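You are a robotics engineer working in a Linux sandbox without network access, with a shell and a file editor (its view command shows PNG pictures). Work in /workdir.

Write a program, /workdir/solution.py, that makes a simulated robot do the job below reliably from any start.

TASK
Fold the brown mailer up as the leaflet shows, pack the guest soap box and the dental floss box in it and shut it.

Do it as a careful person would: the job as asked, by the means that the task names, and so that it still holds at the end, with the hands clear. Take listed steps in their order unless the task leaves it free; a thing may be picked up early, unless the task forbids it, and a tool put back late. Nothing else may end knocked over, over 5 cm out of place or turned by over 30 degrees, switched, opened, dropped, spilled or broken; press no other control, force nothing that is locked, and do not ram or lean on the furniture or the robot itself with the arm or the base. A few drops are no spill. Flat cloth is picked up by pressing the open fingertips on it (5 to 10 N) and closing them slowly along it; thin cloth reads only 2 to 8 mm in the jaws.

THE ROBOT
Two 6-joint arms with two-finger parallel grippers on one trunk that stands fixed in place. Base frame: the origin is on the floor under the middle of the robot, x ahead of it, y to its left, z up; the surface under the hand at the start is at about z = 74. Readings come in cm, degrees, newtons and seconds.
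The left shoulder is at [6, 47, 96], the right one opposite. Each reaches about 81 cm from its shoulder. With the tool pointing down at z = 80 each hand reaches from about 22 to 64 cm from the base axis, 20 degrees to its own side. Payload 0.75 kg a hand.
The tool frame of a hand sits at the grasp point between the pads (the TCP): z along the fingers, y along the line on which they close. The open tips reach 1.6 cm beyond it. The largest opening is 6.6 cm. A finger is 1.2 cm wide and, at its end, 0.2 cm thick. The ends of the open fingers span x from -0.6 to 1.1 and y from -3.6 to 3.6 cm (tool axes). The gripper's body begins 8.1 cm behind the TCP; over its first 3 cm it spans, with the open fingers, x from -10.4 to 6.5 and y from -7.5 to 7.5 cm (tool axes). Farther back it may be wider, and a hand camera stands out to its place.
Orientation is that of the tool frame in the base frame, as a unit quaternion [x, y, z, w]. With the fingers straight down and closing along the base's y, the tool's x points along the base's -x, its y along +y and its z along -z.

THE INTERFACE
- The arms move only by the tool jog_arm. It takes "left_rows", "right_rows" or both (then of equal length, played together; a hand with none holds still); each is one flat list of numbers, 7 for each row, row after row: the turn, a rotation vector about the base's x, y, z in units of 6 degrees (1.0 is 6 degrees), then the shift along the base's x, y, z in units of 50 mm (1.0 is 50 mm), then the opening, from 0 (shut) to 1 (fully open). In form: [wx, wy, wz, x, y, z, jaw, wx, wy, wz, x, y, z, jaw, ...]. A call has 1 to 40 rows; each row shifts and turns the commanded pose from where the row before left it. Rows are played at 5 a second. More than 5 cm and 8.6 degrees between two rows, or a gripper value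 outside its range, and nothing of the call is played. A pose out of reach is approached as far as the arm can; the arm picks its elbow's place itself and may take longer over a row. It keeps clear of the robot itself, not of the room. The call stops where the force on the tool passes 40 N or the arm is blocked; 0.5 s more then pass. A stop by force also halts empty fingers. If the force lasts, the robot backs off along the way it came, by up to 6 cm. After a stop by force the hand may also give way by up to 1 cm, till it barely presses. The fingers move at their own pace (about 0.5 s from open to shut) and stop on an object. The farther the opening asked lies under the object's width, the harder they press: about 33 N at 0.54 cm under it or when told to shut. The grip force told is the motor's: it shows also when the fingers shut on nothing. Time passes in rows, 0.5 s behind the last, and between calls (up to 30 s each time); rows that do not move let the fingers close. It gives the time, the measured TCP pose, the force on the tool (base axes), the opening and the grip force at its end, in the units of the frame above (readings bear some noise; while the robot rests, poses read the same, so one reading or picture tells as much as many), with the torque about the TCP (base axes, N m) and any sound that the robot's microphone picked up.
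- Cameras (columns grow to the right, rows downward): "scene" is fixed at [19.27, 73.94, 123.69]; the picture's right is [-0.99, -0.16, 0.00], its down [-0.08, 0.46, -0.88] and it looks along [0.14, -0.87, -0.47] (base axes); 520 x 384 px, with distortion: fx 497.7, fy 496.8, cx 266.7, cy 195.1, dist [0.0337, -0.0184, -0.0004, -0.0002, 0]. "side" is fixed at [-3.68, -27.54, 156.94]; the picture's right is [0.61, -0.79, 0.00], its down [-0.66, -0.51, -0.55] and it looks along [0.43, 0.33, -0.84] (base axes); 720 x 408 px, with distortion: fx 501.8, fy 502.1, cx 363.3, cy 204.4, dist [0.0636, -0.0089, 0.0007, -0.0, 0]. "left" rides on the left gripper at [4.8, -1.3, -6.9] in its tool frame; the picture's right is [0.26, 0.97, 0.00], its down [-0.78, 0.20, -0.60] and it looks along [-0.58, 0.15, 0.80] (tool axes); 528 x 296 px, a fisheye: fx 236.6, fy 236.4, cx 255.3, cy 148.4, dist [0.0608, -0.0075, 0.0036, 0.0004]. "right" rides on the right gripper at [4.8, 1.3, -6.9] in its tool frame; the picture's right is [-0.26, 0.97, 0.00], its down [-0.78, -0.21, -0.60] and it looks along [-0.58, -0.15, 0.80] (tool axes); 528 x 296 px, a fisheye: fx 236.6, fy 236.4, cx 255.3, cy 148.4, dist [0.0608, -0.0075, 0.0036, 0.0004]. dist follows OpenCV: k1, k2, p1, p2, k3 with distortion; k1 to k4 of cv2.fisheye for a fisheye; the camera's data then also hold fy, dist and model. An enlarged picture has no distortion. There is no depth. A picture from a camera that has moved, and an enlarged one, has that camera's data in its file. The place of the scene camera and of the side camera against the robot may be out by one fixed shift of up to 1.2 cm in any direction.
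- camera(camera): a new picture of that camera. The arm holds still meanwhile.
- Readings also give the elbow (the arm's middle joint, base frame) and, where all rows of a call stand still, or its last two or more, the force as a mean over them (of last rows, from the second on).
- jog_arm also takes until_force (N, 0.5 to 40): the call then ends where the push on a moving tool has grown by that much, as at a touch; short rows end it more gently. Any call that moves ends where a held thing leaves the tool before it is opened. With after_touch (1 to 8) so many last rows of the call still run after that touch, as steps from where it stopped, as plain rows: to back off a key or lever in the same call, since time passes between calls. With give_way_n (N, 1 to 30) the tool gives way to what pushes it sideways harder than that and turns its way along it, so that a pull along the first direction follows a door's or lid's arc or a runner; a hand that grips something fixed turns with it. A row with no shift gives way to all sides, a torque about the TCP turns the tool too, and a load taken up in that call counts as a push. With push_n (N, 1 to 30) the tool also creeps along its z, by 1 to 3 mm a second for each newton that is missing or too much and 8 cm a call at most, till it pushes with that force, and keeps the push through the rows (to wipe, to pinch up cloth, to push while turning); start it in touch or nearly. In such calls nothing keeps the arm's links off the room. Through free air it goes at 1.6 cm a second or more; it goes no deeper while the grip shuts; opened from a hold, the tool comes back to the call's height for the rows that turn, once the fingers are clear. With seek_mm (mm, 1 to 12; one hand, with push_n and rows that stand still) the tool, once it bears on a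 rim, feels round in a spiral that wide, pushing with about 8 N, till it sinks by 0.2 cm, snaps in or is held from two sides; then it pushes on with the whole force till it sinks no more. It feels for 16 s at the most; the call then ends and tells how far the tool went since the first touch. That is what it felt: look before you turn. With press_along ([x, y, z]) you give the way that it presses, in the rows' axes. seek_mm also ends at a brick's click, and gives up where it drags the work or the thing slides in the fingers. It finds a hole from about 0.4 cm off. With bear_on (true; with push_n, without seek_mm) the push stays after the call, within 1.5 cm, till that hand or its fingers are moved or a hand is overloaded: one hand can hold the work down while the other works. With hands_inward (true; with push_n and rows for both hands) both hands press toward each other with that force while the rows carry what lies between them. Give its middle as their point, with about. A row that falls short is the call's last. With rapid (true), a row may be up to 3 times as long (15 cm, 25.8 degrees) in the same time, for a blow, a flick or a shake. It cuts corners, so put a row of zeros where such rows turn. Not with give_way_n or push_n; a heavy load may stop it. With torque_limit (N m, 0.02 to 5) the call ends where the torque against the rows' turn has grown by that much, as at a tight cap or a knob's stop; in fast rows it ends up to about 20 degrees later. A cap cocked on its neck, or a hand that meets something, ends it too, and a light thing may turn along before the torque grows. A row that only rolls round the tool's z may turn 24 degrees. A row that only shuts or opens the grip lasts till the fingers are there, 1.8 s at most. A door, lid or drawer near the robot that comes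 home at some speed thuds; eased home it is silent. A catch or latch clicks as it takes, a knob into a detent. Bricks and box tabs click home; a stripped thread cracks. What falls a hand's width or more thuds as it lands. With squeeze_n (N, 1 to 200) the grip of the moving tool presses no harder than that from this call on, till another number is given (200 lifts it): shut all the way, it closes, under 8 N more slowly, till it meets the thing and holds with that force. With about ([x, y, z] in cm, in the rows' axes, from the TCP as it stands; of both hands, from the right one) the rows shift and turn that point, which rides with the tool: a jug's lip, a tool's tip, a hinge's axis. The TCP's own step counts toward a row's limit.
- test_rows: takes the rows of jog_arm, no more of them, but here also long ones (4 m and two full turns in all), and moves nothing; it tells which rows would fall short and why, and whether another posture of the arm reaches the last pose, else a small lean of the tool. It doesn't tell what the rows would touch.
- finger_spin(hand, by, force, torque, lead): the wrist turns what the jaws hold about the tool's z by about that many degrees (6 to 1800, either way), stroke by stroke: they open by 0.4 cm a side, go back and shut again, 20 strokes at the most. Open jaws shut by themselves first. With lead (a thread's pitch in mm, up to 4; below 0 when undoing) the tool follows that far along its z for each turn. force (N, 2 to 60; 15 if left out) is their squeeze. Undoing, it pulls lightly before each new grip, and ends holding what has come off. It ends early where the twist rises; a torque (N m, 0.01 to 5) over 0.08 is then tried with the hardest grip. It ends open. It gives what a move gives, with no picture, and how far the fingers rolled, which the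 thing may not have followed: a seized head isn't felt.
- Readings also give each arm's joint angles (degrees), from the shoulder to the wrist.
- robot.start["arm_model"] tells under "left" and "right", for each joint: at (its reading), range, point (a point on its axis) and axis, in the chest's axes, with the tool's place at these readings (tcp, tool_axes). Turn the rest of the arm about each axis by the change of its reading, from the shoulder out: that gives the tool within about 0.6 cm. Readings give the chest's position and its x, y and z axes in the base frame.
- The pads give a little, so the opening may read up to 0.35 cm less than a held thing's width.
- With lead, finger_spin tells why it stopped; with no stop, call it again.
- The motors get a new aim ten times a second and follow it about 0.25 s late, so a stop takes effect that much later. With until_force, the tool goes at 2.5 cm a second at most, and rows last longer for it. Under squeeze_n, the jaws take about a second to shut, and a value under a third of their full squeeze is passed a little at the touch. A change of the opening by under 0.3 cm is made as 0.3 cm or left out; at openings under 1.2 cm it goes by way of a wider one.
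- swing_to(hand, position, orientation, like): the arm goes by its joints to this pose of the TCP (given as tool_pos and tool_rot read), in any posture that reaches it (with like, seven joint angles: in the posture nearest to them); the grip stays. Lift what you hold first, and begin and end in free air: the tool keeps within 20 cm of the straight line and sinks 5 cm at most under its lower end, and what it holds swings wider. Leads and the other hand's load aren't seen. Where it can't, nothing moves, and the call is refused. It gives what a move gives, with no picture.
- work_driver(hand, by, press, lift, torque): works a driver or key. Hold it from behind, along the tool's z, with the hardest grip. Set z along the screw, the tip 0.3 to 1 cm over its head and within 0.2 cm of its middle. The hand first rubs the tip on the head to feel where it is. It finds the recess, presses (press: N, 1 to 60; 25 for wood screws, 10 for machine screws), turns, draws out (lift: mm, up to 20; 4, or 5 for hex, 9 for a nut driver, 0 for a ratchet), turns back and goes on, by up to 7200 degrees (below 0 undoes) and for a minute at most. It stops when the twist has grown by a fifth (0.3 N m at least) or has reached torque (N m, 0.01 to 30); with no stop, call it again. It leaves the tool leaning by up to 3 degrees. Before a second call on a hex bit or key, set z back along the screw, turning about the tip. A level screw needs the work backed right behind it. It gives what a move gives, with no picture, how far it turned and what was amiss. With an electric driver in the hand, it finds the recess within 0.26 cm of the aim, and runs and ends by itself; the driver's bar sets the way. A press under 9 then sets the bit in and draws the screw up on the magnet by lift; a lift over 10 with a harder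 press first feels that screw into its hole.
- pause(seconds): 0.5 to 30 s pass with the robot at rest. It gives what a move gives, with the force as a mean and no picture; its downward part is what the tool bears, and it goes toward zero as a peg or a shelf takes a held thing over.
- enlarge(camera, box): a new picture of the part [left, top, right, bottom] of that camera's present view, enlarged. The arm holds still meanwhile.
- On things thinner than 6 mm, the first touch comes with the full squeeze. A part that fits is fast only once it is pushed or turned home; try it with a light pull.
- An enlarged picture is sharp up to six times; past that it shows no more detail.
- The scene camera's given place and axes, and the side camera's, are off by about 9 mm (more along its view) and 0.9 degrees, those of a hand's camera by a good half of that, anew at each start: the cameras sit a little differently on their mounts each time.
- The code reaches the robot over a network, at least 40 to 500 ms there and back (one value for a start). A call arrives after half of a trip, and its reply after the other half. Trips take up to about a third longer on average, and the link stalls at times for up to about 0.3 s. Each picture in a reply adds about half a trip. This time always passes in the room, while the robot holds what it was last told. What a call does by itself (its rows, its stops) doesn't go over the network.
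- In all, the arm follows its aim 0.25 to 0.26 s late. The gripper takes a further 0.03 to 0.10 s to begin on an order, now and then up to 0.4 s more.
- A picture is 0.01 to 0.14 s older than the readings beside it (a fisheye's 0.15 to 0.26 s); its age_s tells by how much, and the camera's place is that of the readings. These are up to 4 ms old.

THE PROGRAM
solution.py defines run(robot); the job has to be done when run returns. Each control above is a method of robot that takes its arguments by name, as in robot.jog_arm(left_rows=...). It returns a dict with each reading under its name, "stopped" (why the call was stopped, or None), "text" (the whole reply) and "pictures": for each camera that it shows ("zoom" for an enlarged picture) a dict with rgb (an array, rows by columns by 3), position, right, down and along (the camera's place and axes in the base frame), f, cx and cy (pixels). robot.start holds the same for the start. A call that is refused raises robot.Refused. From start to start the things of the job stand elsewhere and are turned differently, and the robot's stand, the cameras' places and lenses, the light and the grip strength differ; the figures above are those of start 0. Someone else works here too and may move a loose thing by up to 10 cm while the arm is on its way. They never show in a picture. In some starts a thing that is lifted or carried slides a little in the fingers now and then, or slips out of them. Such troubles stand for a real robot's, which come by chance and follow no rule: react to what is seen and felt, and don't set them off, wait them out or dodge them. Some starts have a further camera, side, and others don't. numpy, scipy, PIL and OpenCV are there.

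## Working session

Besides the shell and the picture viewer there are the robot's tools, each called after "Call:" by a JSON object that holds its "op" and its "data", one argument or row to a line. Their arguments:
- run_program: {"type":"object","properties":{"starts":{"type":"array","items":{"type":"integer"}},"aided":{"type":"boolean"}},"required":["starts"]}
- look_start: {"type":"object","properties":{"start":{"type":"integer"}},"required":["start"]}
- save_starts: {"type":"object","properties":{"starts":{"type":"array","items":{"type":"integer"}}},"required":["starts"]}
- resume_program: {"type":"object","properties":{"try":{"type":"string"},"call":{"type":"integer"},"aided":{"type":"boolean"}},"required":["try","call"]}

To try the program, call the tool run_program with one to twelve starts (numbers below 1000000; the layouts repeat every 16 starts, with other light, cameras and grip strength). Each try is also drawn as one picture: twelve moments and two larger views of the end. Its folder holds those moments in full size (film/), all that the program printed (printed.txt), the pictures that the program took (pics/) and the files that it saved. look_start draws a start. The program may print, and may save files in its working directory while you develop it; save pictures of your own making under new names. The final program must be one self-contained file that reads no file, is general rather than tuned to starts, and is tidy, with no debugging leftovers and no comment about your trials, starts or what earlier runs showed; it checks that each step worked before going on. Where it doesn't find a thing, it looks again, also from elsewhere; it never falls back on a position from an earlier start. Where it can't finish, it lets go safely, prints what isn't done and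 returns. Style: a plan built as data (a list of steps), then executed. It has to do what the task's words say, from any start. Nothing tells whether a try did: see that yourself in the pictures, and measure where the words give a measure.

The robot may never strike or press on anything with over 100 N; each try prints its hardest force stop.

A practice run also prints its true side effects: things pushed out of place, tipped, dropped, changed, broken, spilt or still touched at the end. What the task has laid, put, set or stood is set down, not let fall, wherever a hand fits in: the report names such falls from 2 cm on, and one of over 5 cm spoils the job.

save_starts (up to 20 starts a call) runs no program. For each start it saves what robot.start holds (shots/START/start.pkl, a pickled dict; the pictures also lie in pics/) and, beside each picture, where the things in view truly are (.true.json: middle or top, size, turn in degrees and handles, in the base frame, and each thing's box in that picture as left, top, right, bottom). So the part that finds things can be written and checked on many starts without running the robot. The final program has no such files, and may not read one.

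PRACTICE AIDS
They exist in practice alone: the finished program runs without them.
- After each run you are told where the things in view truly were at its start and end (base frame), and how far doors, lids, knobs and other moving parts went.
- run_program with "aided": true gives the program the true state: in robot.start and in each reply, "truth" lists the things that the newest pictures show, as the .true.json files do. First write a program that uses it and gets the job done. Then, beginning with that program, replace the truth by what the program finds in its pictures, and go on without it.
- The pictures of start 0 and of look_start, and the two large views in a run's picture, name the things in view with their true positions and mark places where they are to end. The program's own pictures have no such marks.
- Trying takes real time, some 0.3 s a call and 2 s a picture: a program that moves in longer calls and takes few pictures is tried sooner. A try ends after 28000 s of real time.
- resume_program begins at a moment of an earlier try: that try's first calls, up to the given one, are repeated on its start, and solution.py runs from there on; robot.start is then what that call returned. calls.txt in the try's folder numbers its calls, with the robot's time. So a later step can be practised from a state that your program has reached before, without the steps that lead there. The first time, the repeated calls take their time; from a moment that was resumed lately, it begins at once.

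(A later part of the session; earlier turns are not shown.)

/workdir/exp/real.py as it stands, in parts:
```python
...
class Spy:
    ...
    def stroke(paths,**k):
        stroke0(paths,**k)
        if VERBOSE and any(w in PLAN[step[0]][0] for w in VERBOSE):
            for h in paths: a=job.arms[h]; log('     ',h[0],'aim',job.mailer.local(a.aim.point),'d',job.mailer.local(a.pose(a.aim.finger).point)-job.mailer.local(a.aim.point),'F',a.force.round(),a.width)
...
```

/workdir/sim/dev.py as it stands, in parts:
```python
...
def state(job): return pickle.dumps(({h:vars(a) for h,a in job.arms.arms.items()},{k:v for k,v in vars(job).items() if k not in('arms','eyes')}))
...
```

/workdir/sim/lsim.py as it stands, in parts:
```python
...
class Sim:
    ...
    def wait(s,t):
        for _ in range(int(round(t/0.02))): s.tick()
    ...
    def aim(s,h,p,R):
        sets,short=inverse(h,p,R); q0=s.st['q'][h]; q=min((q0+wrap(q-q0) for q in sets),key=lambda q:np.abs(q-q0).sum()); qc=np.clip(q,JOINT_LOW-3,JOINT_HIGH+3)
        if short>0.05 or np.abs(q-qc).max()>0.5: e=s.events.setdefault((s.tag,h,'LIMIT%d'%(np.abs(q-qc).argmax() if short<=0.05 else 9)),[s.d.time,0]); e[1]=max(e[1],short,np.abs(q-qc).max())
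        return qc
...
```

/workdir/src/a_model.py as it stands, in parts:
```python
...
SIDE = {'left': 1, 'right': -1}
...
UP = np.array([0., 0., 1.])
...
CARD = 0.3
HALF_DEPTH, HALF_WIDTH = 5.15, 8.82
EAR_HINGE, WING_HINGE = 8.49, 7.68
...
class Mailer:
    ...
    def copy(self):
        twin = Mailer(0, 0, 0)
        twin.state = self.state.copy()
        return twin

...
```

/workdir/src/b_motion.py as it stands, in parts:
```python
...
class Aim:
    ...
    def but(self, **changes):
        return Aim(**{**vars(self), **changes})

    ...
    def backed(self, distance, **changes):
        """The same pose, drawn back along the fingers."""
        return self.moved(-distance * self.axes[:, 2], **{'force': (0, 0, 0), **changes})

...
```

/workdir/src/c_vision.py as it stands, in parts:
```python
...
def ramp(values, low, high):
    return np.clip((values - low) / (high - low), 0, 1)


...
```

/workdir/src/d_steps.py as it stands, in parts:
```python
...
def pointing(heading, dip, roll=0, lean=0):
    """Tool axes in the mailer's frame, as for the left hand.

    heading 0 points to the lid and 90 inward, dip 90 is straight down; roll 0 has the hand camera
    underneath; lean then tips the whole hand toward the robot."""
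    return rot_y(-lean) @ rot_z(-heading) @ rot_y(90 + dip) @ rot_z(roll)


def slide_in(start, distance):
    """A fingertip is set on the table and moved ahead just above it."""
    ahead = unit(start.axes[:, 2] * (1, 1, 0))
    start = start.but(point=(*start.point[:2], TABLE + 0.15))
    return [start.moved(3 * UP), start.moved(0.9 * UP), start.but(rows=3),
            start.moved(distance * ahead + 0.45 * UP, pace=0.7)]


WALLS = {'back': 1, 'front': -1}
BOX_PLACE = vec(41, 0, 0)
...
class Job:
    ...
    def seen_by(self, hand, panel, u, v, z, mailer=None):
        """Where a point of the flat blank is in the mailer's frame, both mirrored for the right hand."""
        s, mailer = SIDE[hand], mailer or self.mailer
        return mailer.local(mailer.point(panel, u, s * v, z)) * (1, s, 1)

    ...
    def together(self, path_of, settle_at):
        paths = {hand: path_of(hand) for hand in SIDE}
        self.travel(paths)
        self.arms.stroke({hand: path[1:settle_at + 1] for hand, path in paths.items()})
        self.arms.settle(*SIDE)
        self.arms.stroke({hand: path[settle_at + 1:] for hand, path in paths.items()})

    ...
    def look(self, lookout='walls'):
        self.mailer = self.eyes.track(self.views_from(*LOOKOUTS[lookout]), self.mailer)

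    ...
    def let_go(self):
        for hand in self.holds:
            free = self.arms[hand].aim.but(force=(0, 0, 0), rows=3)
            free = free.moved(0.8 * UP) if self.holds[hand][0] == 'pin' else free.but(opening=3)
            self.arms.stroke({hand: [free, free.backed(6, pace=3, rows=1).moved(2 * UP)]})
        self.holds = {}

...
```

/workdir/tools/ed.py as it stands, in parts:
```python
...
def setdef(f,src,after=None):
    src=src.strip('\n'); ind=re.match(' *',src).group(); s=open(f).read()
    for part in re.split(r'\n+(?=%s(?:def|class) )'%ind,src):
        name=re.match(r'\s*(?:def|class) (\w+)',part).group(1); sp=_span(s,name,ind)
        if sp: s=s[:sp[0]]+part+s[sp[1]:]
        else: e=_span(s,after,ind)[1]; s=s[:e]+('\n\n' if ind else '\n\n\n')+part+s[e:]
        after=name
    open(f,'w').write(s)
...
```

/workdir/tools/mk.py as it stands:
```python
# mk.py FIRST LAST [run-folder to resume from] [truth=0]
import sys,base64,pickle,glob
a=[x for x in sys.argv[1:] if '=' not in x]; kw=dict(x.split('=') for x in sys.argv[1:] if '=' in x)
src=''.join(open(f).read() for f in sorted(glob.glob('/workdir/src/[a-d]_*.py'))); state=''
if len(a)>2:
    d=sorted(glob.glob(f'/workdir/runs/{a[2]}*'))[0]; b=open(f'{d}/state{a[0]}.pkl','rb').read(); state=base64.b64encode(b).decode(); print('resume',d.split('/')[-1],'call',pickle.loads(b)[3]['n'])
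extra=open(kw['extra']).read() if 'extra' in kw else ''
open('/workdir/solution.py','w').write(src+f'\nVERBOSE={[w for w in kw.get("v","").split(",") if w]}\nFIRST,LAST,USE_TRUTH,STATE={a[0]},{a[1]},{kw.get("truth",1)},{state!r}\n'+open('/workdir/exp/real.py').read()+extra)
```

```bash
cd /workdir && cat src/c_vision.py && cat exp/real.py
```

```text
# ---------------------------------------------------------------- seeing

CALIBRATION_DOUBT = np.tile(np.r_[[1.5] * 6, [0.4] * 3, [0.5] * 3], 2)     # per hand: joints, camera place, turn
VIEW_DOUBT = np.r_[[0.06] * 3, [0.2] * 3]
CLEAR_SIGHT = vec(-0.38, 0.08, 0.92)                                       # tool axes: just past the fingertips


def depth_inside(outline, points):
    """How far points lie inside a convex outline (below 0 outside)."""
    sides = np.roll(outline, -1, 0) - outline
    normals = np.c_[sides[:, 1], -sides[:, 0]] / np.linalg.norm(sides, axis=1)[:, None]
    return ((outline * normals).sum(1) - points[..., :2] @ normals.T).min(-1)


def blank_edges(gap=0.5):
    """Points along the blank's cut edges: place, outward normal and panel number."""
    found = []
    for number, panel in enumerate(PANELS.values()):
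        for a, b in zip(panel['outline'], np.roll(panel['outline'], -1, 0)):
            length, along = np.linalg.norm(b - a), unit(b - a)
            count, out = max(1, int((length - 0.2) / gap)), vec(along[1], -along[0])
            for k in range(count):
                u, v = place = a + along * (length / 2 + (k - (count - 1) / 2) * gap)
                free = all(depth_inside(p['outline'], place + 0.05 * out) < 0 for p in PANELS.values())
                tab, notch = abs(u) < 1.2 and abs(v) > 20, u < -10 and abs(v) < 1.4
                if free and not tab and not notch:
                    found.append((u, v, *out, number))
    for s in (1, -1):
        found += [(u, s * v, 0, s * out, 0) for u in (-0.6, -0.2, 0.2, 0.6) for v, out in ((8, 1), (8.44, -1))]
        found += [(out * 1.07, s * 8.22, -out, 0, 0) for out in (1, -1)]
    found = np.array(found)
    return np.c_[found[:, :2], np.full(len(found), CARD / 2)], np.c_[found[:, 2:4], 0 * found[:, 0]], \
        found[:, 4].astype(int)


def carried_by(crease, panel):
    return panel is not None and (panel == crease or carried_by(crease, PANELS[panel]['parent']))


EDGE_PLACE, EDGE_OUT, EDGE_PANEL = blank_edges()
EDGE_CARRIED = np.array([[carried_by(crease, panel) for crease in CREASES] for panel in PANELS])[EDGE_PANEL]


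def sample(image, pixels):
    pixels = pixels.astype(np.float32).reshape(len(pixels), -1, 2)
    return cv2.remap(image, pixels[..., 0], pixels[..., 1], cv2.INTER_LINEAR, borderMode=cv2.BORDER_CONSTANT)


def ramp(values, low, high):
    return np.clip((values - low) / (high - low), 0, 1)


class View:
    """A picture, where it was taken from, and what its colours say."""

    def __init__(self, picture, hand=None, reading=None):
        self.picture, self.hand, self.reading = picture, hand, reading
        self.place = vec(*picture['position'])
        left, _, right = np.linalg.svd(np.stack([picture[key] for key in ('right', 'down', 'along')], 1))
        self.axes = left @ right
        self.nudge = np.zeros(6)
        if hand:
            tcp, tool = forward(hand, reading)[:2]
            self.mount = ((self.place - tcp) @ tool, tool.T @ self.axes)
        red, green, blue = np.moveaxis(cv2.GaussianBlur(picture['rgb'].astype(np.float32), (0, 0), 0.8) + 4, 2, 0)
        self.warmth, self.yellowness, self.light = np.log(red / green), np.log(green / blue), np.log(red + 15)
        self.card = ramp(self.warmth, -0.08, 0.1) * ramp(self.warmth + self.yellowness, 0.22, 0.38) \
            * ramp(self.yellowness, 0.1, 0.2)
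        self.table = (self.warmth < -0.05) & (self.yellowness > 0.07)
        grey = cv2.blur(np.abs(red - green) + np.abs(green - blue), (3, 3)) < 0.22 * green + 2
        robot = cv2.morphologyEx((grey & (green < 95)).astype(np.uint8), cv2.MORPH_OPEN, np.ones((7, 7)))
        self.open = cv2.erode(1 - robot, np.ones((7, 7)), borderValue=0).astype(np.float32)

    def locate(self, calibration):
        """Places a hand's camera by the arm's joint offsets and the camera's own."""
        tcp, self.tool, self.joint_axes, self.joint_places = forward(self.hand, self.reading + calibration[:6])
        own = calibration[6:] + self.nudge
        self.place = tcp + self.tool @ (self.mount[0] + own[:3])
        self.axes = self.tool @ from_rotvec(own[3:]) @ self.mount[1]

    def project(self, points):
        picture = self.picture
        x, y, z = np.moveaxis((points - self.place) @ self.axes, -1, 0)
        if picture.get('model') == 'fisheye':
            radius = np.hypot(x, y) + 1e-9
            angle = np.arctan2(radius, z)
            scale = angle * np.polyval([*picture['dist'][::-1], 1], angle ** 2) / radius
        else:
            z = np.maximum(z, 0.01)
            k1, k2 = picture.get('dist', (0, 0))[:2]
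            scale = np.polyval([k2, k1, 1], np.minimum((x * x + y * y) / z ** 2, 1.5)) / z
        return np.stack([picture['f'] * x * scale + picture['cx'],
                         picture.get('fy', picture['f']) * y * scale + picture['cy']], -1)


class Edges:
    """The mailer's cut edges as one view should show them."""

    def __init__(self, view, frames):
        axes, shifts = (np.array(part) for part in zip(*frames.values()))
        own = axes[EDGE_PANEL]
        middle = np.einsum('nij,nj->ni', own, EDGE_PLACE) + shifts[EDGE_PANEL]
        out = np.einsum('nij,nj->ni', own, EDGE_OUT)
        face = own[:, :, 2] * np.sign(((view.place - middle) * own[:, :, 2]).sum(1))[:, None]
        points = middle + face * CARD / 2
        distance = np.linalg.norm(points - view.place, axis=1)
        rays = (points - view.place) / distance[:, None]
        hidden, backed = np.zeros((2, len(points)), bool)
        for number, panel in enumerate(PANELS.values()):
            eye, local = (view.place - shifts[number]) @ axes[number], rays @ axes[number]
            reach = (CARD / 2 - eye[2]) / (local[:, 2] + 1e-9)
            within = depth_inside(panel['outline'], eye + local * reach[:, None])
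            met = (within > -0.25) & (reach > 0) & (EDGE_PANEL != number)
            hidden |= met & (reach < distance - 0.1)
            backed |= met
        pixels = view.project(points)
        self.index = np.nonzero(~hidden & (sample(view.open, pixels)[:, 0] > 0.5) & ((rays * face).sum(1) < -0.12))[0]
        self.points, self.pixels, self.backed, out, face = (
            part[self.index] for part in (points, pixels, backed, out, face))
        slopes = np.stack([(view.project(self.points + 0.01 * e) - self.pixels) / 0.01 for e in np.eye(3)], -1)
        along = np.einsum('nij,nj->ni', slopes, np.cross(out, face))
        self.along = along / np.linalg.norm(along, axis=1)[:, None]
        across = self.along[:, ::-1] * (1, -1)
        self.across = across * np.sign(np.einsum('ni,nij,nj->n', across, slopes, out))[:, None]
        self.pull = np.einsum('ni,nij->nj', self.across, slopes)
        self.cut_shows = -(self.pull * face).sum(1) * CARD > 0.8
        self.view, self.frames = view, frames

    def strength(self, reach):
        """How much each place across each edge looks like that edge, in steps of a pixel."""
        steps = np.arange(-reach - 5, reach + 6)
        pixels = self.pixels[:, None] + self.across[:, None] * steps[None, :, None]
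        light, card, free = (sum(sample(image, pixels + k * self.along[:, None]) for k in (-1.5, 0, 1.5)) / 3
                             for image in (self.view.light, self.view.card, self.view.open))

        def at(values, offset):
            return values[:, 5 + offset:len(steps) - 5 + offset]

        darker = (at(light, -1) - at(light, 1)) / 0.25
        shade = np.where(self.cut_shows[:, None], np.maximum(darker, 0), np.abs(darker) * 0.7)
        colour = np.maximum(at(card, -1) - at(card, 1), 0) * 1.5
        outline = np.where(self.backed[:, None], 1, 1 - 0.75 * at(card, 5))
        return (shade + colour) * outline * at(card, -3) * np.minimum(at(free, -2), at(free, 2))

    def misfit(self, doubt):
        """How many pixels farther out each edge is seen, looking as far as its doubt asks, and how clearly."""
        reach = int(min(2.5 * doubt.max(), 45)) + 2
        strength, steps = self.strength(reach), np.arange(-reach, reach + 1)
        before, here, after = strength[:, :-2], strength[:, 1:-1], strength[:, 2:]
        liking = np.tanh(here) * (here >= before) * (here > after) * (here > 0.35) \
            * np.exp(-0.5 * (steps[1:-1] / (1.5 * doubt[:, None])) ** 2)
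        best = (np.arange(len(here)), liking.argmax(1))
        bend = np.minimum(before[best] - 2 * here[best] + after[best], -1e-6)
        return steps[1:-1][best[1]] + 0.5 * (before[best] - after[best]) / bend * (liking[best] > 0), \
            np.tanh(here[best]) * (liking[best] > 0.05)

    def swing(self, axes, places):
        """Pixels that each edge moves outward per degree about each of some axes."""
        return np.radians(np.cross(self.points, self.pull) @ axes.T - self.pull @ np.cross(axes, places).T)

    def by_mailer(self):
        axes = np.array([UP] + [self.frames[name][0] @ PANELS[name]['axis'] for name in CREASES])
        places = np.array([own @ PANELS[name]['pivot'] + shift for name, (own, shift) in self.frames.items()])
        swing = self.swing(axes, places)
        return np.c_[self.pull[:, :2], swing[:, 0], swing[:, 1:] * EDGE_CARRIED[self.index]]

    def by_calibration(self):
        view = self.view
        return -np.c_[self.swing(view.joint_axes, view.joint_places), self.pull @ view.tool,
                      self.swing(view.tool.T, np.tile(view.place, (3, 1)))]


def hand_slice(hand, first=0):
    return slice(first, first + 12) if hand == 'left' else slice(first + 12, first + 24)


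def fit_mailer(views, guess, doubt, calibration, calibration_doubt=1e-3):
    """Fits the mailer (and the calibration, if in doubt) to the edges in some views.

    Returns the mailer, the calibration, and the share of the edges that are seen where they should be."""
    size = len(guess.state)
    prior = np.r_[guess.state, calibration, np.zeros(6 * len(views))]
    spread = np.r_[doubt, np.broadcast_to(calibration_doubt, 24), np.tile(VIEW_DOUBT, len(views))]
    values, mailer = prior.copy(), guess.copy()
    for width in (1, 1, 0.7, 0.5, 0.35, 0.25, 0.15, 0.08, 0.04, 0.02):
        normal, pull, agree = np.diag(spread ** -2.), (prior - values) / spread ** 2, []
        mailer.state = values[:size].copy()
        frames, seen = mailer.frames(), []
        for k, view in enumerate(views):
            own = slice(size + 24 + 6 * k, size + 30 + 6 * k)
            view.nudge = values[own].copy()
            view.locate(values[hand_slice(view.hand, size)])
            edges = Edges(view, frames)
            if len(edges.index):
                slopes = np.zeros((len(edges.index), len(values)))
                slopes[:, :size] = edges.by_mailer()
                slopes[:, hand_slice(view.hand, size)] = edges.by_calibration()
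                slopes[:, own] = slopes[:, hand_slice(view.hand, size)][:, 6:]
                leeway = np.minimum(width * np.linalg.norm(slopes * spread, axis=1), 18) + 1
                seen.append((slopes, leeway, *edges.misfit(leeway)))
        if not seen:
            return guess, calibration, 0.0
        slopes, leeway, misfit, clear = map(np.concatenate, zip(*seen))
        step = np.zeros(len(values))
        for scale in (2, 1.2, 0.8, 0.8):
            weights = clear / (0.4 * leeway + 0.6) ** 2 / (1 + ((misfit - slopes @ step) / (scale * leeway)) ** 2) ** 2
            step = np.linalg.solve(normal + slopes.T @ (slopes * weights[:, None]), pull + slopes.T @ (weights * misfit))
        values += step
    mailer.state = values[:size].copy()
    return mailer, values[size:size + 24], np.mean((clear > 0) & (np.abs(misfit) < 1.5))


def table_grid(gap):
    """Points on the table's top in front of the robot, as rows of equal x."""
    x, y = np.meshgrid(np.arange(0, 95, gap), np.arange(-70, 70, gap), indexing='ij')
    return np.stack([x, y, np.full(x.shape, TABLE + CARD)], -1)


def search_blank(views):
    """The place of the flat blank that best explains where the views show card, and how well (up to 1)."""
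    grid = table_grid(1.0)
    votes = np.array([[sample(image, view.project(grid)) for image in ((2 * view.card - 1) * view.open, view.open)]
                      for view in views]).sum(0)
    evidence = cv2.copyMakeBorder(votes[0] / np.maximum(votes[1], 1), 32, 32, 32, 32, cv2.BORDER_CONSTANT)
    best = (-1, None)
    for heading in range(-180, 180, 4):
        shape = np.zeros((65, 65), np.float32)
        for panel in PANELS.values():
            outline = panel['outline'] @ rot_z(heading)[:2, :2].T + 32
            cv2.fillConvexPoly(shape, np.round(outline[:, ::-1] * 16).astype(np.int32), 1, shift=4)
        pattern = 2 * shape - cv2.dilate(shape, np.ones((7, 7)))
        _, score, _, (column, row) = cv2.minMaxLoc(cv2.matchTemplate(evidence, pattern, cv2.TM_CCORR))
        if score / np.abs(pattern).sum() > best[0]:
            best = (score / np.abs(pattern).sum(), Mailer(*grid[row, column, :2], heading))
    return best[::-1]


def doubts(place=0.5, heading=2.0, creases=2.0, special=None):
    doubt = np.r_[place, place, heading, np.full(len(CREASES), creases)]
    for crease, degrees in (special or {}).items():
        doubt[3 + CREASES.index(crease)] = degrees
    return doubt


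class Eyes:
    """The hand cameras, and what has been learnt about them and the arms."""

    def __init__(self, robot, arms):
        self.robot, self.arms = robot, arms
        self.calibration = np.zeros(24)

    def view(self, hand):
        view = View(self.robot.camera(camera=hand)['pictures'][hand], hand, self.arms[hand].reading)
        view.locate(self.calibration[hand_slice(hand)])
        return view

    def calibrate(self, views, guess):
        mailer, self.calibration, share = fit_mailer(views, guess, doubts(1.5, 4, 0.01), np.zeros(24), CALIBRATION_DOUBT)
        for hand in SIDE:
            self.arms[hand].correct(self.calibration[hand_slice(hand)][:6])
        return mailer, share

    def track(self, views, guess):
        return fit_mailer(views, guess, doubts(0.6, 3, 5), self.calibration)[0]


# ======== practice harness
import pickle,base64,time,traceback
np.set_printoptions(precision=2,suppress=True,linewidth=200)
_log=open('log.txt','w')
def log(*a,**k): print(*a,file=_log,flush=True,**k)
def ab(n): return ''.join(w[0] for w in n.split()) if ' ' in n else n
def short(t,ref=None,lim=2.5): return 'M %.1f %.1f %.1f | '%tuple(t[:3])+' '.join('%s=%.0f'%(ab(n),a) for i,(n,a) in enumerate(zip(CREASES,t[3:])) if abs(a-(0 if ref is None else ref[3+i]))>lim)
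NAMES={'back wall':'back','front wall':'front','lid':'lid','tuck flap':'tuck',**{f'{s} {a}':f'{s} {b}' for s in SIDE for a,b in(('outer wall','outer'),('wall top','top'),('inner wall','inner'),('back ear','back ear'),('front ear','front ear'),('lid wing','wing'))}}
CENTRE={n:(lambda m:(m['m10']/m['m00'],m['m01']/m['m00']))(cv2.moments(p['outline'].astype(np.float32))) for n,p in PANELS.items()}
class Spy:
    def __init__(s,robot): s.robot=robot; s.n=0; s.start=robot.start; s.Refused=robot.Refused; s.true=Mailer(0,0,0); s.things={}; s.scene=robot.start.get('pictures',{}).get('scene'); s.t=0; s.fresh=set(); s.note(robot.start); s.shown=s.true.state*0
    def note(s,r):
        t=r.get('truth') or []; s.t=r.get('clock',s.t)
        seen={}
        for x in (t['things'] if isinstance(t,dict) else t):
            n=x['name'].replace('brown mailer ',''); s.things[n]=x
            if n=='brown mailer': s.true.state[:3]=(*x['centre'][:2],wrap(x['yaw']+90))
            if n in NAMES and 'now' in x: s.true[NAMES[n]]=x['now']; s.fresh.add(NAMES[n]); seen[NAMES[n]]=x['centre']
        lost=[c for c in CREASES if c not in seen and any(carried_by(c,n) for n in seen)]
        if lost and r.get('pictures'):
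            was=np.array([s.true[c] for c in lost])
            def res(a):
                for c,v in zip(lost,a): s.true[c]=v
                return np.concatenate([s.true.point(n,*CENTRE[n])-c for n,c in seen.items()]+[(a-was)*0.004])
            if np.abs(res(was)).max()>0.35: res(least_squares(res,was).x)
    def __getattr__(s,name):
        def f(**k):
            r=getattr(s.robot,name)(**k); s.n+=1; s.note(r)
            if r.get('stopped'): log('   STOP call',s.n,r['stopped'])
            if name not in('camera','enlarge'):
                for l in r['text'].split('\n'):
                    if l and not l.startswith(('left_','right_','left j','right j','chest','clock','stop')): log('   TXT call',s.n,l[:200])
            return r
        return f
    def zoom(s,P,half):
        p=s.scene; H,W=p['rgb'].shape[:2]; u,v=View(p).project(P); k=half*p['f']/np.linalg.norm(P-p['position'])
        a=min(k*W/H,W/2); k=a*H/W; u=np.clip(u,a,W-a); v=np.clip(v,k,H-k)
        return s.enlarge(camera='scene',box=[int(u-a),int(v-k),int(u+a),int(v+k)])
    def peek(s,tag,wide=True):
        if not s.things: return
        if wide: s.fresh=set(); s.zoom(s.true.at(0,0,7),14)
        if 'left front ear' not in s.fresh and 40<s.true['front'] and s.true['left inner']<60: s.zoom(s.true.point('left front ear',-9,9),1.5)
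        if not {'lid','tuck','left wing'}<=s.fresh and s.true['back']>40: s.zoom(s.true.point('lid',20,7),2.5)
        m=s.things['brown mailer']
        log('  ',tag,'c%d'%s.n,short(s.true.state,s.shown),'tilt %s'%m['tilt'] if m['tilt'] else ''); s.shown=np.where(np.abs(s.true.state-s.shown)>2.5,s.true.state,s.shown)
GIVE_UP=45
def run(robot):
    spy=Spy(robot); job=Job(spy); eyes=job.eyes; record=[]; step=[0]
    if STATE:
        A,J,E,S=pickle.loads(base64.b64decode(STATE))
        for h in SIDE: vars(job.arms[h]).update(A[h]); job.arms[h].read(robot.start); job.arms[h].aim=Aim(**A[h]['aim'])
        vars(job).update(J); vars(eyes).update(E); vars(spy).update(S)
        job.mailer=Mailer(0,0,0); job.mailer.state=job._m; spy.true.state=spy._t; spy.scene['rgb']=np.zeros(spy._shape,np.uint8); spy.camera(camera='scene')
    def keep(kind,views,**k): record.append(dict(kind=kind,step=step[0],call=spy.n,views=[(v.picture,v.hand,v.reading) for v in views],true=spy.true.state.copy(),things=dict(spy.things),cal=eyes.calibration.copy(),**k))
    track0,cal0,wait0=eyes.track,eyes.calibrate,job.arms.wait
    def track(views,guess,*a,**k):
        t=time.time(); m=track0(views,guess,*a,**k); t=time.time()-t; spy.peek('look',False); spy.fresh=set(); keep('track',views,guess=guess.state.copy(),args=(a,k),got=m.state.copy())
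        if spy.things and np.abs(guess.state-spy.true.state)[3:].max()>GIVE_UP: log('guess',short(guess.state)); raise Failed('not as expected')
        log('      err' if spy.things else '      saw',short(m.state-spy.true.state,lim=5))
        if USE_TRUTH and spy.things:
            far=np.abs(m.state-spy.true.state)>np.r_[1,1,3,[0]*len(CREASES)]; far[:3]=far[:3].any(); m.state=np.where(far,spy.true.state,m.state)
        return m
    def calibrate(views,guess,*a,**k):
        out=cal0(views,guess,*a,**k); keep('cal',views,guess=guess.state.copy()); log('   cal',guess.state[:3],out[0].state[:3],spy.true.state[:3],out[1:]); log(eyes.calibration.reshape(2,12)); return out
    stroke0=job.arms.stroke
    def stroke(paths,**k):
        stroke0(paths,**k)
        if VERBOSE and any(w in PLAN[step[0]][0] for w in VERBOSE):
            for h in paths: a=job.arms[h]; log('     ',h[0],'aim',job.mailer.local(a.aim.point),'d',job.mailer.local(a.pose(a.aim.finger).point)-job.mailer.local(a.aim.point),'F',a.force.round(),a.width)
    job.arms.stroke=stroke
    def wait(t):
        wait0(t)
        if t>=1: spy.peek('wait')
    eyes.track,eyes.calibrate,job.arms.wait=track,calibrate,wait
    try:
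        for i in range(FIRST,LAST+1):
            st=PLAN[i]; step[0]=i; log(i,st,'t=%.0f call %d'%(spy.t,spy.n))
            getattr(job,st[0])(*st[1:]); wait0(0.5)
            pickle.dump(({h:vars(a)|{'aim':vars(a.aim)} for h,a in job.arms.arms.items()},{k:v for k,v in vars(job).items() if k not in('arms','eyes','mailer')}|{'_m':job.mailer.state},{k:v for k,v in vars(eyes).items() if k not in('robot','arms','track','calibrate')},dict(n=spy.n,scene={**spy.scene,'rgb':None},_shape=spy.scene['rgb'].shape,_t=spy.true.state)),open('state%d.pkl'%(i+1),'wb'))
        spy.peek('end')
    except Exception: log(*[l for l in traceback.format_exc().split('\n') if '^^' not in l and '~~' not in l][-4:],sep='\n')
    pickle.dump(record,open('views.pkl','wb'))

def slow_follow(self, hand, path, settle_at=None, **options):
    self.travel({hand: path})
    if settle_at is not None:
        if settle_at: self.arms.stroke({hand: path[1:settle_at + 1]})
        self.arms.settle(hand)
    rest = path[(settle_at or 0) + 1:]
    if len(rest)<5: return self.arms.stroke({hand: rest}, **options) if rest else None
    for a in rest:
        self.arms.stroke({hand: [a]}, **options); self.arms.robot.peek('x')
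        if 'cam' in VERBOSE: self.arms.robot.camera(camera=hand)
if 'slow' in VERBOSE: Job.follow=slow_follow
```

```bash
cd /workdir && cat sim/dev.py && cat tools/ed.py tools/log.sh
```

```text
# dev.py FROM TO [seed=..] [film=n] [view=az,el;az,el] [t=a,b] [half=..] [at=u,v,z] [P overrides]
import sys,os,pickle
sys.path.insert(0,'/workdir/sim')
from lsim import *
np.set_printoptions(precision=1,suppress=True,linewidth=200)
for f in('b_motion','c_vision','d_steps'): exec(compile(open(f'/workdir/src/{f}.py').read(),f'/workdir/src/{f}.py','exec'))
class Eyes:
    def __init__(s,robot,arms): s.sim=robot
    def view(s,h): return None
    def track(s,m=None,*a,**k):
        m=Mailer(0,0,0); m.state=s.sim.truth()+s.sim.rng.normal(0,1,3+len(CREASES))*np.r_[.08,.08,.3,[1.5]*len(CREASES)]*s.sim.noise; return m
    def item(s,n): t=s.sim.item(n); return t[[0,1,3]]+s.sim.rng.normal(0,1,3)*(.1,.1,1.5)*s.sim.noise
Job.survey=lambda s:setattr(s,'mailer',s.eyes.track())
def short(t): return 'M %.1f %.1f %.0f | '%tuple(t[:3])+' '.join('%s=%.0f'%(''.join(w[0] for w in n.split()) if ' ' in n else n,a) for n,a in zip(CREASES,t[3:]) if abs(a)>2.5)
def state(job): return pickle.dumps(({h:vars(a) for h,a in job.arms.arms.items()},{k:v for k,v in vars(job).items() if k not in('arms','eyes')}))
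def restore(job,z):
    A,J=pickle.loads(z)
    for h in SIDE: vars(job.arms[h]).update(A[h])
    vars(job).update(J)
AB={(''.join(w[0] for w in n.split()) if ' ' in n else n):n for n in CREASES}
def setup(sim,init):
    init=dict(init); a=sim.m.joint('m').qposadr[0]; N=sim.rng.normal(0,1,3)*sim.noise
    x,y,h=init.pop('x',39.5)+N[0]*.7,init.pop('y',0)+N[1]*.7,np.radians(init.pop('h',0)+N[2]*2); sim.d.qpos[a:a+7]=(x/100,y/100,.7401,np.cos(h/2),0,0,np.sin(h/2))
    for n,v in init.items():
        for nn in([n] if n in AB else ['l'+n,'r'+n]):
            j=sim.m.joint(AB[nn]).qposadr[0]; q,r=v if isinstance(v,tuple) else [v+sim.rng.normal(0,1.5)*sim.noise]*2; sim.d.qpos[j]=np.radians(q); sim.m.qpos_spring[j]=np.radians(r)
    sim.wait(0.5); sim.film=[]
def go(a,b,seed=0,noise=1,save=True,quiet=False,layout=-1,init=None,**kw):
    sim=Sim(layout,seed,noise,**kw); job=Job(sim)
    if init: setup(sim,init); job.survey()
    elif a>0: z=pickle.load(open(f'/workdir/sim/snap{a}.pkl','rb')); sim.load(z[0]); restore(job,z[1])
    for i in range(a,b+1):
        st=PLAN[i]; sim.tag='%d'%i; n0=len(sim.film)
        try: getattr(job,st[0])(*st[1:])
        except Failed as e: print('FAILED',i,repr(e)); b=-1
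        if not quiet:
            print(i,st,'t=%.0f'%sim.d.time,short(sim.truth()))
            if len(sim.film)>n0:
                T=np.degrees([f[2][sim.ha] for f in sim.film[n0:]]); print('     max',short(np.r_[0,0,0,T.max(0)*(T.max(0)>T[-1]+8)])[13:],end=' |')
            print('    ','; '.join('%s/%s %.0fN@%.0f'%(k[1],k[2],v[1],v[0]) for k,v in sim.events.items() if k[0]==sim.tag).replace('left','L').replace('right','R').replace('_finger','f'))
        if b<0: break
        if save: pickle.dump((sim.save(),state(job)),open(f'/workdir/sim/snap{i+1}.pkl','wb'))
    return sim,job
def film(sim,n,views,t=None,half=17,at=(0,0,6),cols=6,W=230,H=200):
    F=[f for f in sim.film if t is None or t[0]<=f[0]<=t[1]]; a=sim.m.joint('m').qposadr[0]
    Q=np.array([f[2] for f in F]); e=np.cumsum(np.r_[0,np.abs(np.diff(Q[:,sim.ha],axis=0)).max(1).clip(0,0.1)+0.1*np.abs(np.diff(Q[:,:16],axis=0)).max(1)+1e-5])
    cells=[]
    for k in np.searchsorted(e,np.linspace(e[-1]/n/2,e[-1],n)):
        f=F[min(k,len(F)-1)]; im=np.vstack([sim.render(f[2],np.r_[f[2][a:a+2]*100,74]+at,az,el,half,W,H) for az,el in views]); cv2.putText(im,'%s %.1f'%(f[1],f[0]),(3,12),0,0.4,(200,0,0),1); im[:,-1]=255; im[-2:]=255; cells.append(im)
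    while len(cells)%cols: cells.append(cells[0]*0)
    cv2.imwrite('/workdir/view/a.png',np.vstack([np.hstack(cells[i:i+cols]) for i in range(0,len(cells),cols)])[...,::-1])
def trace(sim,h,t0,t1,every=1):
    d=mujoco.MjData(sim.m); last=None
    for t,tag,q in [f for f in sim.film if t0<=f[0]<=t1][::every]:
        if last is not None and np.abs(q-last).max()<2e-3: continue
        last=q; d.qpos[:]=q; mujoco.mj_kinematics(sim.m,d); b=d.body('bottom'); B=b.xmat.reshape(3,3); yaw=np.degrees(np.arctan2(B[1,0],B[0,0]))
        T=[((d.body(h+'_finger%d'%i).xpos*100+d.body(h+'_hand').xmat.reshape(3,3)@TIP-np.r_[b.xpos[:2]*100,74])@rot_z(yaw)) for i in(0,1)]
        print('%.1f'%t,*['(%.2f %.2f %.2f)'%tuple(x) for x in T[:1+(np.linalg.norm(T[0]-T[1])>.2)]],short(np.r_[b.xpos[:2]*100,yaw,np.degrees(q[sim.ha])*(np.abs(q[sim.ha]-sim.film[0][2][sim.ha])>.05)]),'tilt %.0f'%np.degrees(np.arccos(min(1,B[2,2]))) if B[2,2]<.9995 else '')
if __name__=='__main__':
    kw={k:eval('dict(%s)'%v if k=='init' else v) for k,v in(x.split('=',1) for x in sys.argv[3:])}; fk={k:kw.pop(k) for k in('t','half','at','cols','W','H') if k in kw}; n=kw.pop('film',0); views=np.reshape(kw.pop('view',(200,30)),(-1,2)); seeds=kw.pop('seeds',None); tr=kw.pop('tr',None)
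    a,b=int(sys.argv[1]),int(sys.argv[2])
    if seeds:
        from multiprocessing import Pool
        def one(sd):
            sim,job=go(a,b,seed=sd,save=False,quiet=True,**kw); bad=[k for k,v in sim.events.items() if 'STOP' in k or 'LIMIT' in k[2] or (not any('finger' in x for x in k) and v[1]>3)]
            return '%d k%.2f f%.2f c%.2f t%.2f '%(sd,*[sim.P[k] for k in('k','mu_f','mu_c','mu_t')])+short(sim.truth())+' '+' '.join('/'.join(k)[:30] for k in bad)
        for r in Pool(2).imap(one,range(1,seeds+1)): print(r)
    else:
        sim,job=go(a,b,save=kw.pop('save','seed' not in kw),**kw)
        if tr: trace(sim,['right','left'][tr[0]],*tr[1:])
        if n: film(sim,n,views,**fk)
# helpers for editing: sub(file, old, new); setdef(file, source) replaces or adds methods/functions by name
import re
def sub(f,a,b,n=1):
    s=open(f).read(); assert s.count(a)>=1,('missing',a); assert n==0 or s.count(a)==n,(s.count(a),a); open(f,'w').write(s.replace(a,b))
def _span(s,name,ind):
    m=list(re.finditer(r'^%s(def|class) %s\b'%(ind,name),s,re.M))
    if not m: return None
    assert len(m)==1,name; m=m[0]
    e=re.search(r'\n+(?= {0,%d}[^\s])'%len(ind),s[m.end():]); return m.start(),(m.end()+e.start() if e else len(s.rstrip()))
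def setdef(f,src,after=None):
    src=src.strip('\n'); ind=re.match(' *',src).group(); s=open(f).read()
    for part in re.split(r'\n+(?=%s(?:def|class) )'%ind,src):
        name=re.match(r'\s*(?:def|class) (\w+)',part).group(1); sp=_span(s,name,ind)
        if sp: s=s[:sp[0]]+part+s[sp[1]:]
        else: e=_span(s,after,ind)[1]; s=s[:e]+('\n\n' if ind else '\n\n\n')+part+s[e:]
        after=name
    open(f,'w').write(s)
def rmdef(f,name,ind='    '):
    s=open(f).read(); a,b=_span(s,name,ind); open(f,'w').write(s[:a].rstrip('\n')+s[b:])
def plan(src,f='src/d_steps.py'):
    s=open(f).read(); open(f,'w').write(s[:s.index('\nPLAN = ')]+'\nPLAN = '+src.strip()+'\n')
M,B,V,D=('src/%s.py'%n for n in('a_model','b_motion','c_vision','d_steps'))
#!/bin/bash
d=$(ls -d /workdir/runs/* | sort -t/ -k4 -n | tail -${1:-1} | head -1); echo $d; cat $d/log.txt | cut -c1-${2:-200}
```

```bash
cd /workdir && export OMP_NUM_THREADS=1 && tools/e <<'EOF'
setdef(D,'''
    def raise_wall(self, wall):
        self.let_go()
        self.look()
        s, start, shape = WALLS[wall], max(self.mailer[wall], 0), self.mailer.copy()
        flat = start < 22
        dip, most, rest = (3, 62, 32) if flat else (27, 156, 83)
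        place = self.mailer.state[:3]
        goal = place * (1, 1, 0) if flat else BOX_PLACE

        def at(hand, angle, opening=0, finger=0, down=0, carried=0, **more):
            ear = f'{hand} {wall} ear'
            shape.state[:3] = place + carried * (goal - place)
            shape[wall], shape[ear] = angle, 43 if flat else np.interp(angle, (35, 90, 156), (28, -8, -36))
            point = self.seen_by(hand, ear, s * (HALF_DEPTH + 3.1), EAR_HINGE + 1.8, CARD / 2, shape)
            axes = pointing(90 - s * shape[ear], dip, 0, s * (angle - 90))
            return self.aim(hand, point, axes, opening, finger, -down * UP, shape, **more)

        def fold(hand):
            path = slide_in(at(hand, 0, 3.6, s).backed(5.9), 2.4) if start < 12 else \\
                [at(hand, start, 5).backed(distance) for distance in (8, 5, 2.5, 0)]
            path += [at(hand, start, rows=6), at(hand, start, rows=2)]
            for part in np.linspace(0, 1, 11)[1:]:
                angle = start + part * (most - start)
                path.append(at(hand, angle, down=angle / 40, carried=ramp(part, 0.2, 0.8)))
            return path

        def release(hand):
            free = at(hand, rest, 4, carried=1, rows=3)
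            return [at(hand, angle, down=2, carried=1) for angle in np.linspace(most, rest, 5)[1:]] \\
                + [free.but(opening=0, rows=4), free, free.backed(6, pace=2.5)]

        self.together(fold, 1)
        self.arms.wait(9)
        self.arms.stroke({hand: release(hand) for hand in SIDE})
        self.mailer = shape
''')
EOF
time python3 sim/dev.py 0 9
```

```text
0 ('survey',) t=1 M 33.0 -0.0 0 | 
     
1 ('drag', 33, -2, 0) t=11 M 33.3 -1.9 0 | 
     max   |     R back ear/Rf 6N@8; L back ear/Lf 5N@8
2 ('flick_ear', 'left', 'back') t=35 M 33.4 -1.8 0 | lbe=22
     max  lbe=46 |     back/Rf 22N@18; bottom/Rf 8N@18; Lf/world 16N@26; L back ear/Lf 12N@27
3 ('flick_ear', 'right', 'back') t=60 M 33.4 -2.2 0 | lbe=21 rbe=15
     max  rbe=35 |     bottom/Rf 7N@35; back/Rf 7N@35; bottom/Lf 33N@44; back/Lf 7N@44; Rf/world 63N@51; R back ear/Rf 17N@52
4 ('raise_wall', 'back') t=91 M 32.5 -1.8 -0 | back=30 lbe=22 rbe=23
     max  back=62 lbe=44 rbe=45 |     bottom/Lf 22N@60; R back ear/Rf 84N@74; L back ear/Lf 79N@74
5 ('raise_wall', 'back') t=126 M 41.8 0.3 -2 | back=84 lbe=-5 rbe=-10
     max  back=142 lbe=28 rbe=28 |     L back ear/Lf 71N@103; R back ear/Rf 65N@103
6 ('flick_ear', 'left', 'front') t=155 M 41.9 0.5 -1 | back=85 lbe=-6 lfe=15 rbe=-11
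     max  lfe=34 |     front/Rf 27N@134; Lf/world 38N@146; L front ear/Lf 15N@147
7 ('flick_ear', 'right', 'front') t=191 M 41.7 -0.0 -1 | back=85 lbe=-6 lfe=15 rbe=-11 rfe=22
     max  rfe=45 |     front/Rf 27N@155; front/Lf 29N@168; bottom/Lf 10N@168; Rf/world 29N@182; R front ear/Rf 16N@183
8 ('raise_wall', 'front') t=226 M 41.7 0.1 1 | front=32 back=85 lbe=-6 lfe=23 rbe=-11 rfe=22
     max  front=60 lfe=45 rfe=43 |     bottom/Lf 7N@191; front/Lf 11N@191; L front ear/Lf 69N@209; R front ear/Rf 89N@209; L inner/L_hand 19N@213; front/Rf 38N@214; R inner/R_hand 1N@215
9 ('raise_wall', 'front') t=260 M 41.0 0.0 -0 | front=85 back=85 lbe=-6 lfe=-9 rbe=-11 rfe=-5
     max  front=145 lfe=28 rfe=27 |     R front ear/Rf 93N@237; L front ear/Lf 83N@237
real	0m32.157s
user	0m31.863s
sys	0m0.133s
```

```bash
cd /workdir && python3 tools/mk.py 0 15 && grep -n "^LAY" -A18 sim/lsim.py | cut -c1-220
```

```text
5:LAY={0:(27.7,3.2,-115,43,25.8,35.5,-22.6),1:(32.8,1,-114,45.9,35.8,29.4,-27.3),2:(34.9,-9.3,-129,39.8,27.1,32.8,-36.1),3:(43.6,0.8,-157,67.2,34.4,26.8,-20),4:(28,-10.1,-110,40.8,23.8,49.5,-33.3),5:(33.5,3.7,-78,43.1,23
6- -1:(33,0,-90,46,38,44,-38)}
7-def S(v,k=0.01): return ' '.join('%.6g'%(x*k) for x in np.ravel(v))
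8-class Refused(Exception): pass
9-class Sim:
10-    Refused=Refused
11-    def __init__(s,layout=-1,seed=0,noise=1.0,**kw):
12-        rng=s.rng=np.random.default_rng(seed); s.noise=noise; U=lambda a,b:(a+b)/2+(rng.uniform(a,b)-(a+b)/2)*(noise>0)
13-        P=s.P=dict(k=U(1.2,1.8),mu_f=U(0.8,1.1),mu_c=U(0.55,0.9),mu_t=U(0.33,0.55),set1=U(0.55,0.62),dens=U(0.04,0.06),sag=U(0.175,0.215)); P.update(kw)
14-        L=LAY[layout]; meshes=[]; s.shapes={}
15-        def geom(V,col,extra=''):
16-            n='g%d'%len(meshes); V=np.asarray(V,float); meshes.append(''); s.shapes[n]=(V,col)
17-            lo,hi=V.min(0),V.max(0)
18-            if len(V)==8 and np.all((np.abs(V-lo)<1e-9)|(np.abs(V-hi)<1e-9)): return f'<geom name="{n}" type="box" pos="{S((lo+hi)/2)}" size="{S((hi-lo)/2)}" {extra}/>'
19-            meshes[-1]=f'<mesh name="{n}" vertex="{S(V)}"/>'
20-            return f'<geom name="{n}" type="mesh" mesh="{n}" {extra}/>'
21-        arms='';act='';eq='';ex=''
22-        s.K=np.array([84,270,210,90,150,30.]); FR=np.array([0.25,2.0,1.55,0.1,0.2,0.06]); s.play=np.array([0.03,0.34,0.05,0.12,0.1,0.1])*U(0.7,1.3)
23-        for h,sg in SIDE.items():
```

Call:
{"op": "run_program", "data": {
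  "starts": [1,6],
  "aided": true
}}

```text
start 1: the program ran to its end; ended at 447 s after 240 calls; force stops 0; side effects: order box is still touched; picture: runs/044_start1/film.png
truly, at the start (base frame, cm): brown mailer middle [32.8, 1.0, 74.1], turned -114.0 degrees; guest soap box middle [45.9, 35.8, 74.9], turned 141.0 degrees; brown mailer inside top [33.2, 0.8, 74.3], turned -114.0 degrees; dental floss box middle [29.4, -27.3, 74.8], turned 27.0 degrees; brown mailer left front ear middle [30.0, 14.0, 74.1], turned to -0.0 degrees (shut 90.0, open 0.0); brown mailer left outer wall middle [37.7, 11.7, 74.1], turned to -0.0 degrees (shut 90.0, open 0.0); brown mailer right wall top middle [26.6, -12.7, 74.1], turned to -0.0 degrees (shut 90.0, open 0.0); brown mailer left wall top middle [39.0, 14.6, 74.1], turned to -0.0 degrees (shut 90.0, open 0.0); brown mailer right inner wall middle [25.3, -15.5, 74.1], turned to -0.0 degrees (shut 90.0, open 0.0); brown mailer right outer wall middle [27.9, -9.7, 74.1], turned to -0.0 degrees (shut 90.0, open 0.0); brown mailer left inner wall middle [40.3, 17.5, 74.1], turned to -0.0 degrees (shut 90.0, open 0.0); brown mailer right front ear middle [21.1, -5.5, 74.1], turned to -0.0 degrees (shut 90.0, open 0.0); brown mailer right back ear middle [35.5, -12.1, 74.1], turned to 0.0 degrees (shut 90.0, open 0.0); brown mailer front wall middle [25.5, 4.3, 74.1], turned to 0.0 degrees (shut 90.0, open 0.0); brown mailer left back ear middle [44.4, 7.5, 74.1], turned to 0.0 degrees (shut 90.0, open 0.0); brown mailer right lid wing middle [43.3, -14.6, 74.1], turned to 0.0 degrees (shut 90.0, open 0.0)
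truly, at the end (base frame, cm): brown mailer middle [40.8, 0.0, 74.1], turned -90.0 degrees; guest soap box middle [45.9, 35.8, 74.9], turned 141.0 degrees; brown mailer inside top [41.2, 0.0, 74.3], turned -90.0 degrees; dental floss box middle [29.4, -27.3, 74.8], turned 27.0 degrees; brown mailer left inner wall middle [40.9, 18.1, 75.2], turned to 1.0 degrees (shut 90.0, open 0.0); brown mailer front wall middle [35.3, 0.0, 77.0], turned to 83.5 degrees (shut 90.0, open 0.0); brown mailer right front ear middle [37.6, -8.6, 77.1], turned to 85.5 degrees (shut 90.0, open 0.0); brown mailer right back ear middle [44.1, -8.6, 77.2], turned to 87.4 degrees (shut 90.0, open 0.0); brown mailer back wall middle [46.4, 0.0, 77.0], turned to 81.4 degrees (shut 90.0, open 0.0); brown mailer left wall top middle [40.9, 15.0, 74.8], turned to 0.9 degrees (shut 90.0, open 0.0); brown mailer right outer wall middle [40.8, -11.7, 74.4], turned to 5.3 degrees (shut 90.0, open 0.0); brown mailer left outer wall middle [40.9, 11.7, 74.5], turned to 6.1 degrees (shut 90.0, open 0.0); brown mailer right wall top middle [40.8, -14.9, 74.7], turned to 0.9 degrees (shut 90.0, open 0.0); brown mailer lid middle [47.6, 0.0, 84.8], turned to 0.1 degrees (shut 90.0, open 0.0); brown mailer left front ear middle [37.6, 8.7, 77.1], turned to 85.0 degrees (shut 90.0, open 0.0); brown mailer left back ear middle [44.2, 8.5, 77.2], turned to 89.0 degrees (shut 90.0, open 0.0)
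truly, parts that move: brown mailer left front ear turns from 90 (shut) to 0 (open) degrees: -0 at the start, -35.9 to 144 on the way, 85 at the end; brown mailer left outer wall turns from 90 (shut) to 0 (open) degrees: -0 at the start, -0 to 6.1 on the way, 6.1 at the end; brown mailer right wall top turns from 90 (shut) to 0 (open) degrees: -0 at the start, -0 to 0.9 on the way, 0.9 at the end; brown mailer left wall top turns from 90 (shut) to 0 (open) degrees: -0 at the start, -0 to 0.9 on the way, 0.9 at the end; brown mailer right inner wall turns from 90 (shut) to 0 (open) degrees: -0 at the start, -0 to 1 on the way, 1 at the end; brown mailer right outer wall turns from 90 (shut) to 0 (open) degrees: -0 at the start, -0 to 5.3 on the way, 5.3 at the end; brown mailer left inner wall turns from 90 (shut) to 0 (open) degrees: -0 at the start, -0 to 1 on the way, 1 at the end; brown mailer right front ear turns from 90 (shut) to 0 (open) degrees: -0 at the start, -36.4 to 144.9 on the way, 85.5 at the end

start 6: the program ran to its end; ended at 444 s after 195 calls; force stops 1, the hardest at 46 N; side effects: order box is still touched; order box right inner is still touched; picture: runs/044_start6/film.png
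truly, at the start (base frame, cm): brown mailer middle [32.1, -5.0, 74.1], turned -96.0 degrees; guest soap box middle [46.5, 18.6, 74.9], turned 88.0 degrees; brown mailer inside top [32.5, -5.1, 74.3], turned -96.0 degrees; dental floss box middle [26.6, -31.5, 74.8], turned 8.0 degrees; brown mailer right wall top middle [30.7, -19.9, 74.1], turned to -0.0 degrees (shut 90.0, open 0.0); brown mailer right back ear middle [39.0, -16.5, 74.1], turned to 0.0 degrees (shut 90.0, open 0.0); brown mailer right inner wall middle [30.4, -23.1, 74.1], turned to -0.0 degrees (shut 90.0, open 0.0); brown mailer right outer wall middle [31.0, -16.7, 74.1], turned to -0.0 degrees (shut 90.0, open 0.0); brown mailer right lid wing middle [47.1, -16.3, 74.1], turned to 0.0 degrees (shut 90.0, open 0.0); brown mailer right front ear middle [23.2, -14.9, 74.1], turned to -0.0 degrees (shut 90.0, open 0.0); brown mailer back wall middle [40.2, -5.8, 74.1], turned to -0.0 degrees (shut 90.0, open 0.0); brown mailer left front ear middle [25.3, 6.4, 74.1], turned to -0.0 degrees (shut 90.0, open 0.0); brown mailer left outer wall middle [33.3, 6.7, 74.1], turned to -0.0 degrees (shut 90.0, open 0.0); brown mailer left wall top middle [33.6, 9.9, 74.1], turned to -0.0 degrees (shut 90.0, open 0.0); brown mailer front wall middle [24.2, -4.2, 74.1], turned to 0.0 degrees (shut 90.0, open 0.0); brown mailer lid middle [48.0, -6.6, 74.1], turned to -0.0 degrees (shut 90.0, open 0.0)
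truly, at the end (base frame, cm): brown mailer middle [40.7, 0.1, 74.3], turned -89.0 degrees; guest soap box middle [48.4, 18.3, 74.9], turned 94.0 degrees; brown mailer inside top [41.1, 0.1, 74.5], turned -89.0 degrees; dental floss box middle [26.6, -31.5, 74.8], turned 8.0 degrees; brown mailer right inner wall middle [40.8, -17.9, 75.8], turned to 3.6 degrees (shut 90.0, open 0.0); brown mailer right wall top middle [40.8, -14.9, 75.1], turned to 3.8 degrees (shut 90.0, open 0.0); brown mailer front wall middle [35.2, 0.1, 77.2], turned to 84.1 degrees (shut 90.0, open 0.0); brown mailer back wall middle [46.3, 0.2, 77.2], turned to 81.0 degrees (shut 90.0, open 0.0); brown mailer right outer wall middle [40.8, -11.7, 74.8], turned to 5.2 degrees (shut 90.0, open 0.0); brown mailer left outer wall middle [40.6, 11.8, 74.2], turned to 1.0 degrees (shut 90.0, open 0.0); brown mailer left front ear middle [34.7, 10.8, 76.8], turned to -10.8 degrees (shut 90.0, open 0.0); brown mailer left back ear middle [46.5, 10.9, 76.8], turned to -8.7 degrees (shut 90.0, open 0.0); brown mailer right front ear middle [37.5, -8.6, 77.4], turned to 84.6 degrees (shut 90.0, open 0.0); brown mailer right back ear middle [44.1, -8.4, 77.5], turned to 88.0 degrees (shut 90.0, open 0.0); brown mailer lid middle [47.5, 0.3, 85.0], turned to 0.1 degrees (shut 90.0, open 0.0); brown mailer left wall top middle [40.5, 15.1, 74.2], turned to 0.1 degrees (shut 90.0, open 0.0)
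truly, parts that move: brown mailer right wall top turns from 90 (shut) to 0 (open) degrees: -0 at the start, -0 to 3.9 on the way, 3.8 at the end; brown mailer right back ear turns from 90 (shut) to 0 (open) degrees: 0 at the start, -34.6 to 148.2 on the way, 88 at the end; brown mailer right inner wall turns from 90 (shut) to 0 (open) degrees: -0 at the start, -0 to 3.6 on the way, 3.6 at the end; brown mailer right outer wall turns from 90 (shut) to 0 (open) degrees: -0 at the start, -0 to 5.3 on the way, 5.2 at the end; brown mailer right lid wing turns from 90 (shut) to 0 (open) degrees: 0 at the start, 0 to 0.2 on the way, 0.2 at the end; brown mailer right front ear turns from 90 (shut) to 0 (open) degrees: -0 at the start, -34.7 to 142.8 on the way, 84.6 at the end; brown mailer back wall turns from 90 (shut) to 0 (open) degrees: -0 at the start, -0 to 83.2 on the way, 81 at the end; brown mailer left front ear turns from 90 (shut) to 0 (open) degrees: -0 at the start, -35.6 to 42.4 on the way, -10.8 at the end
```

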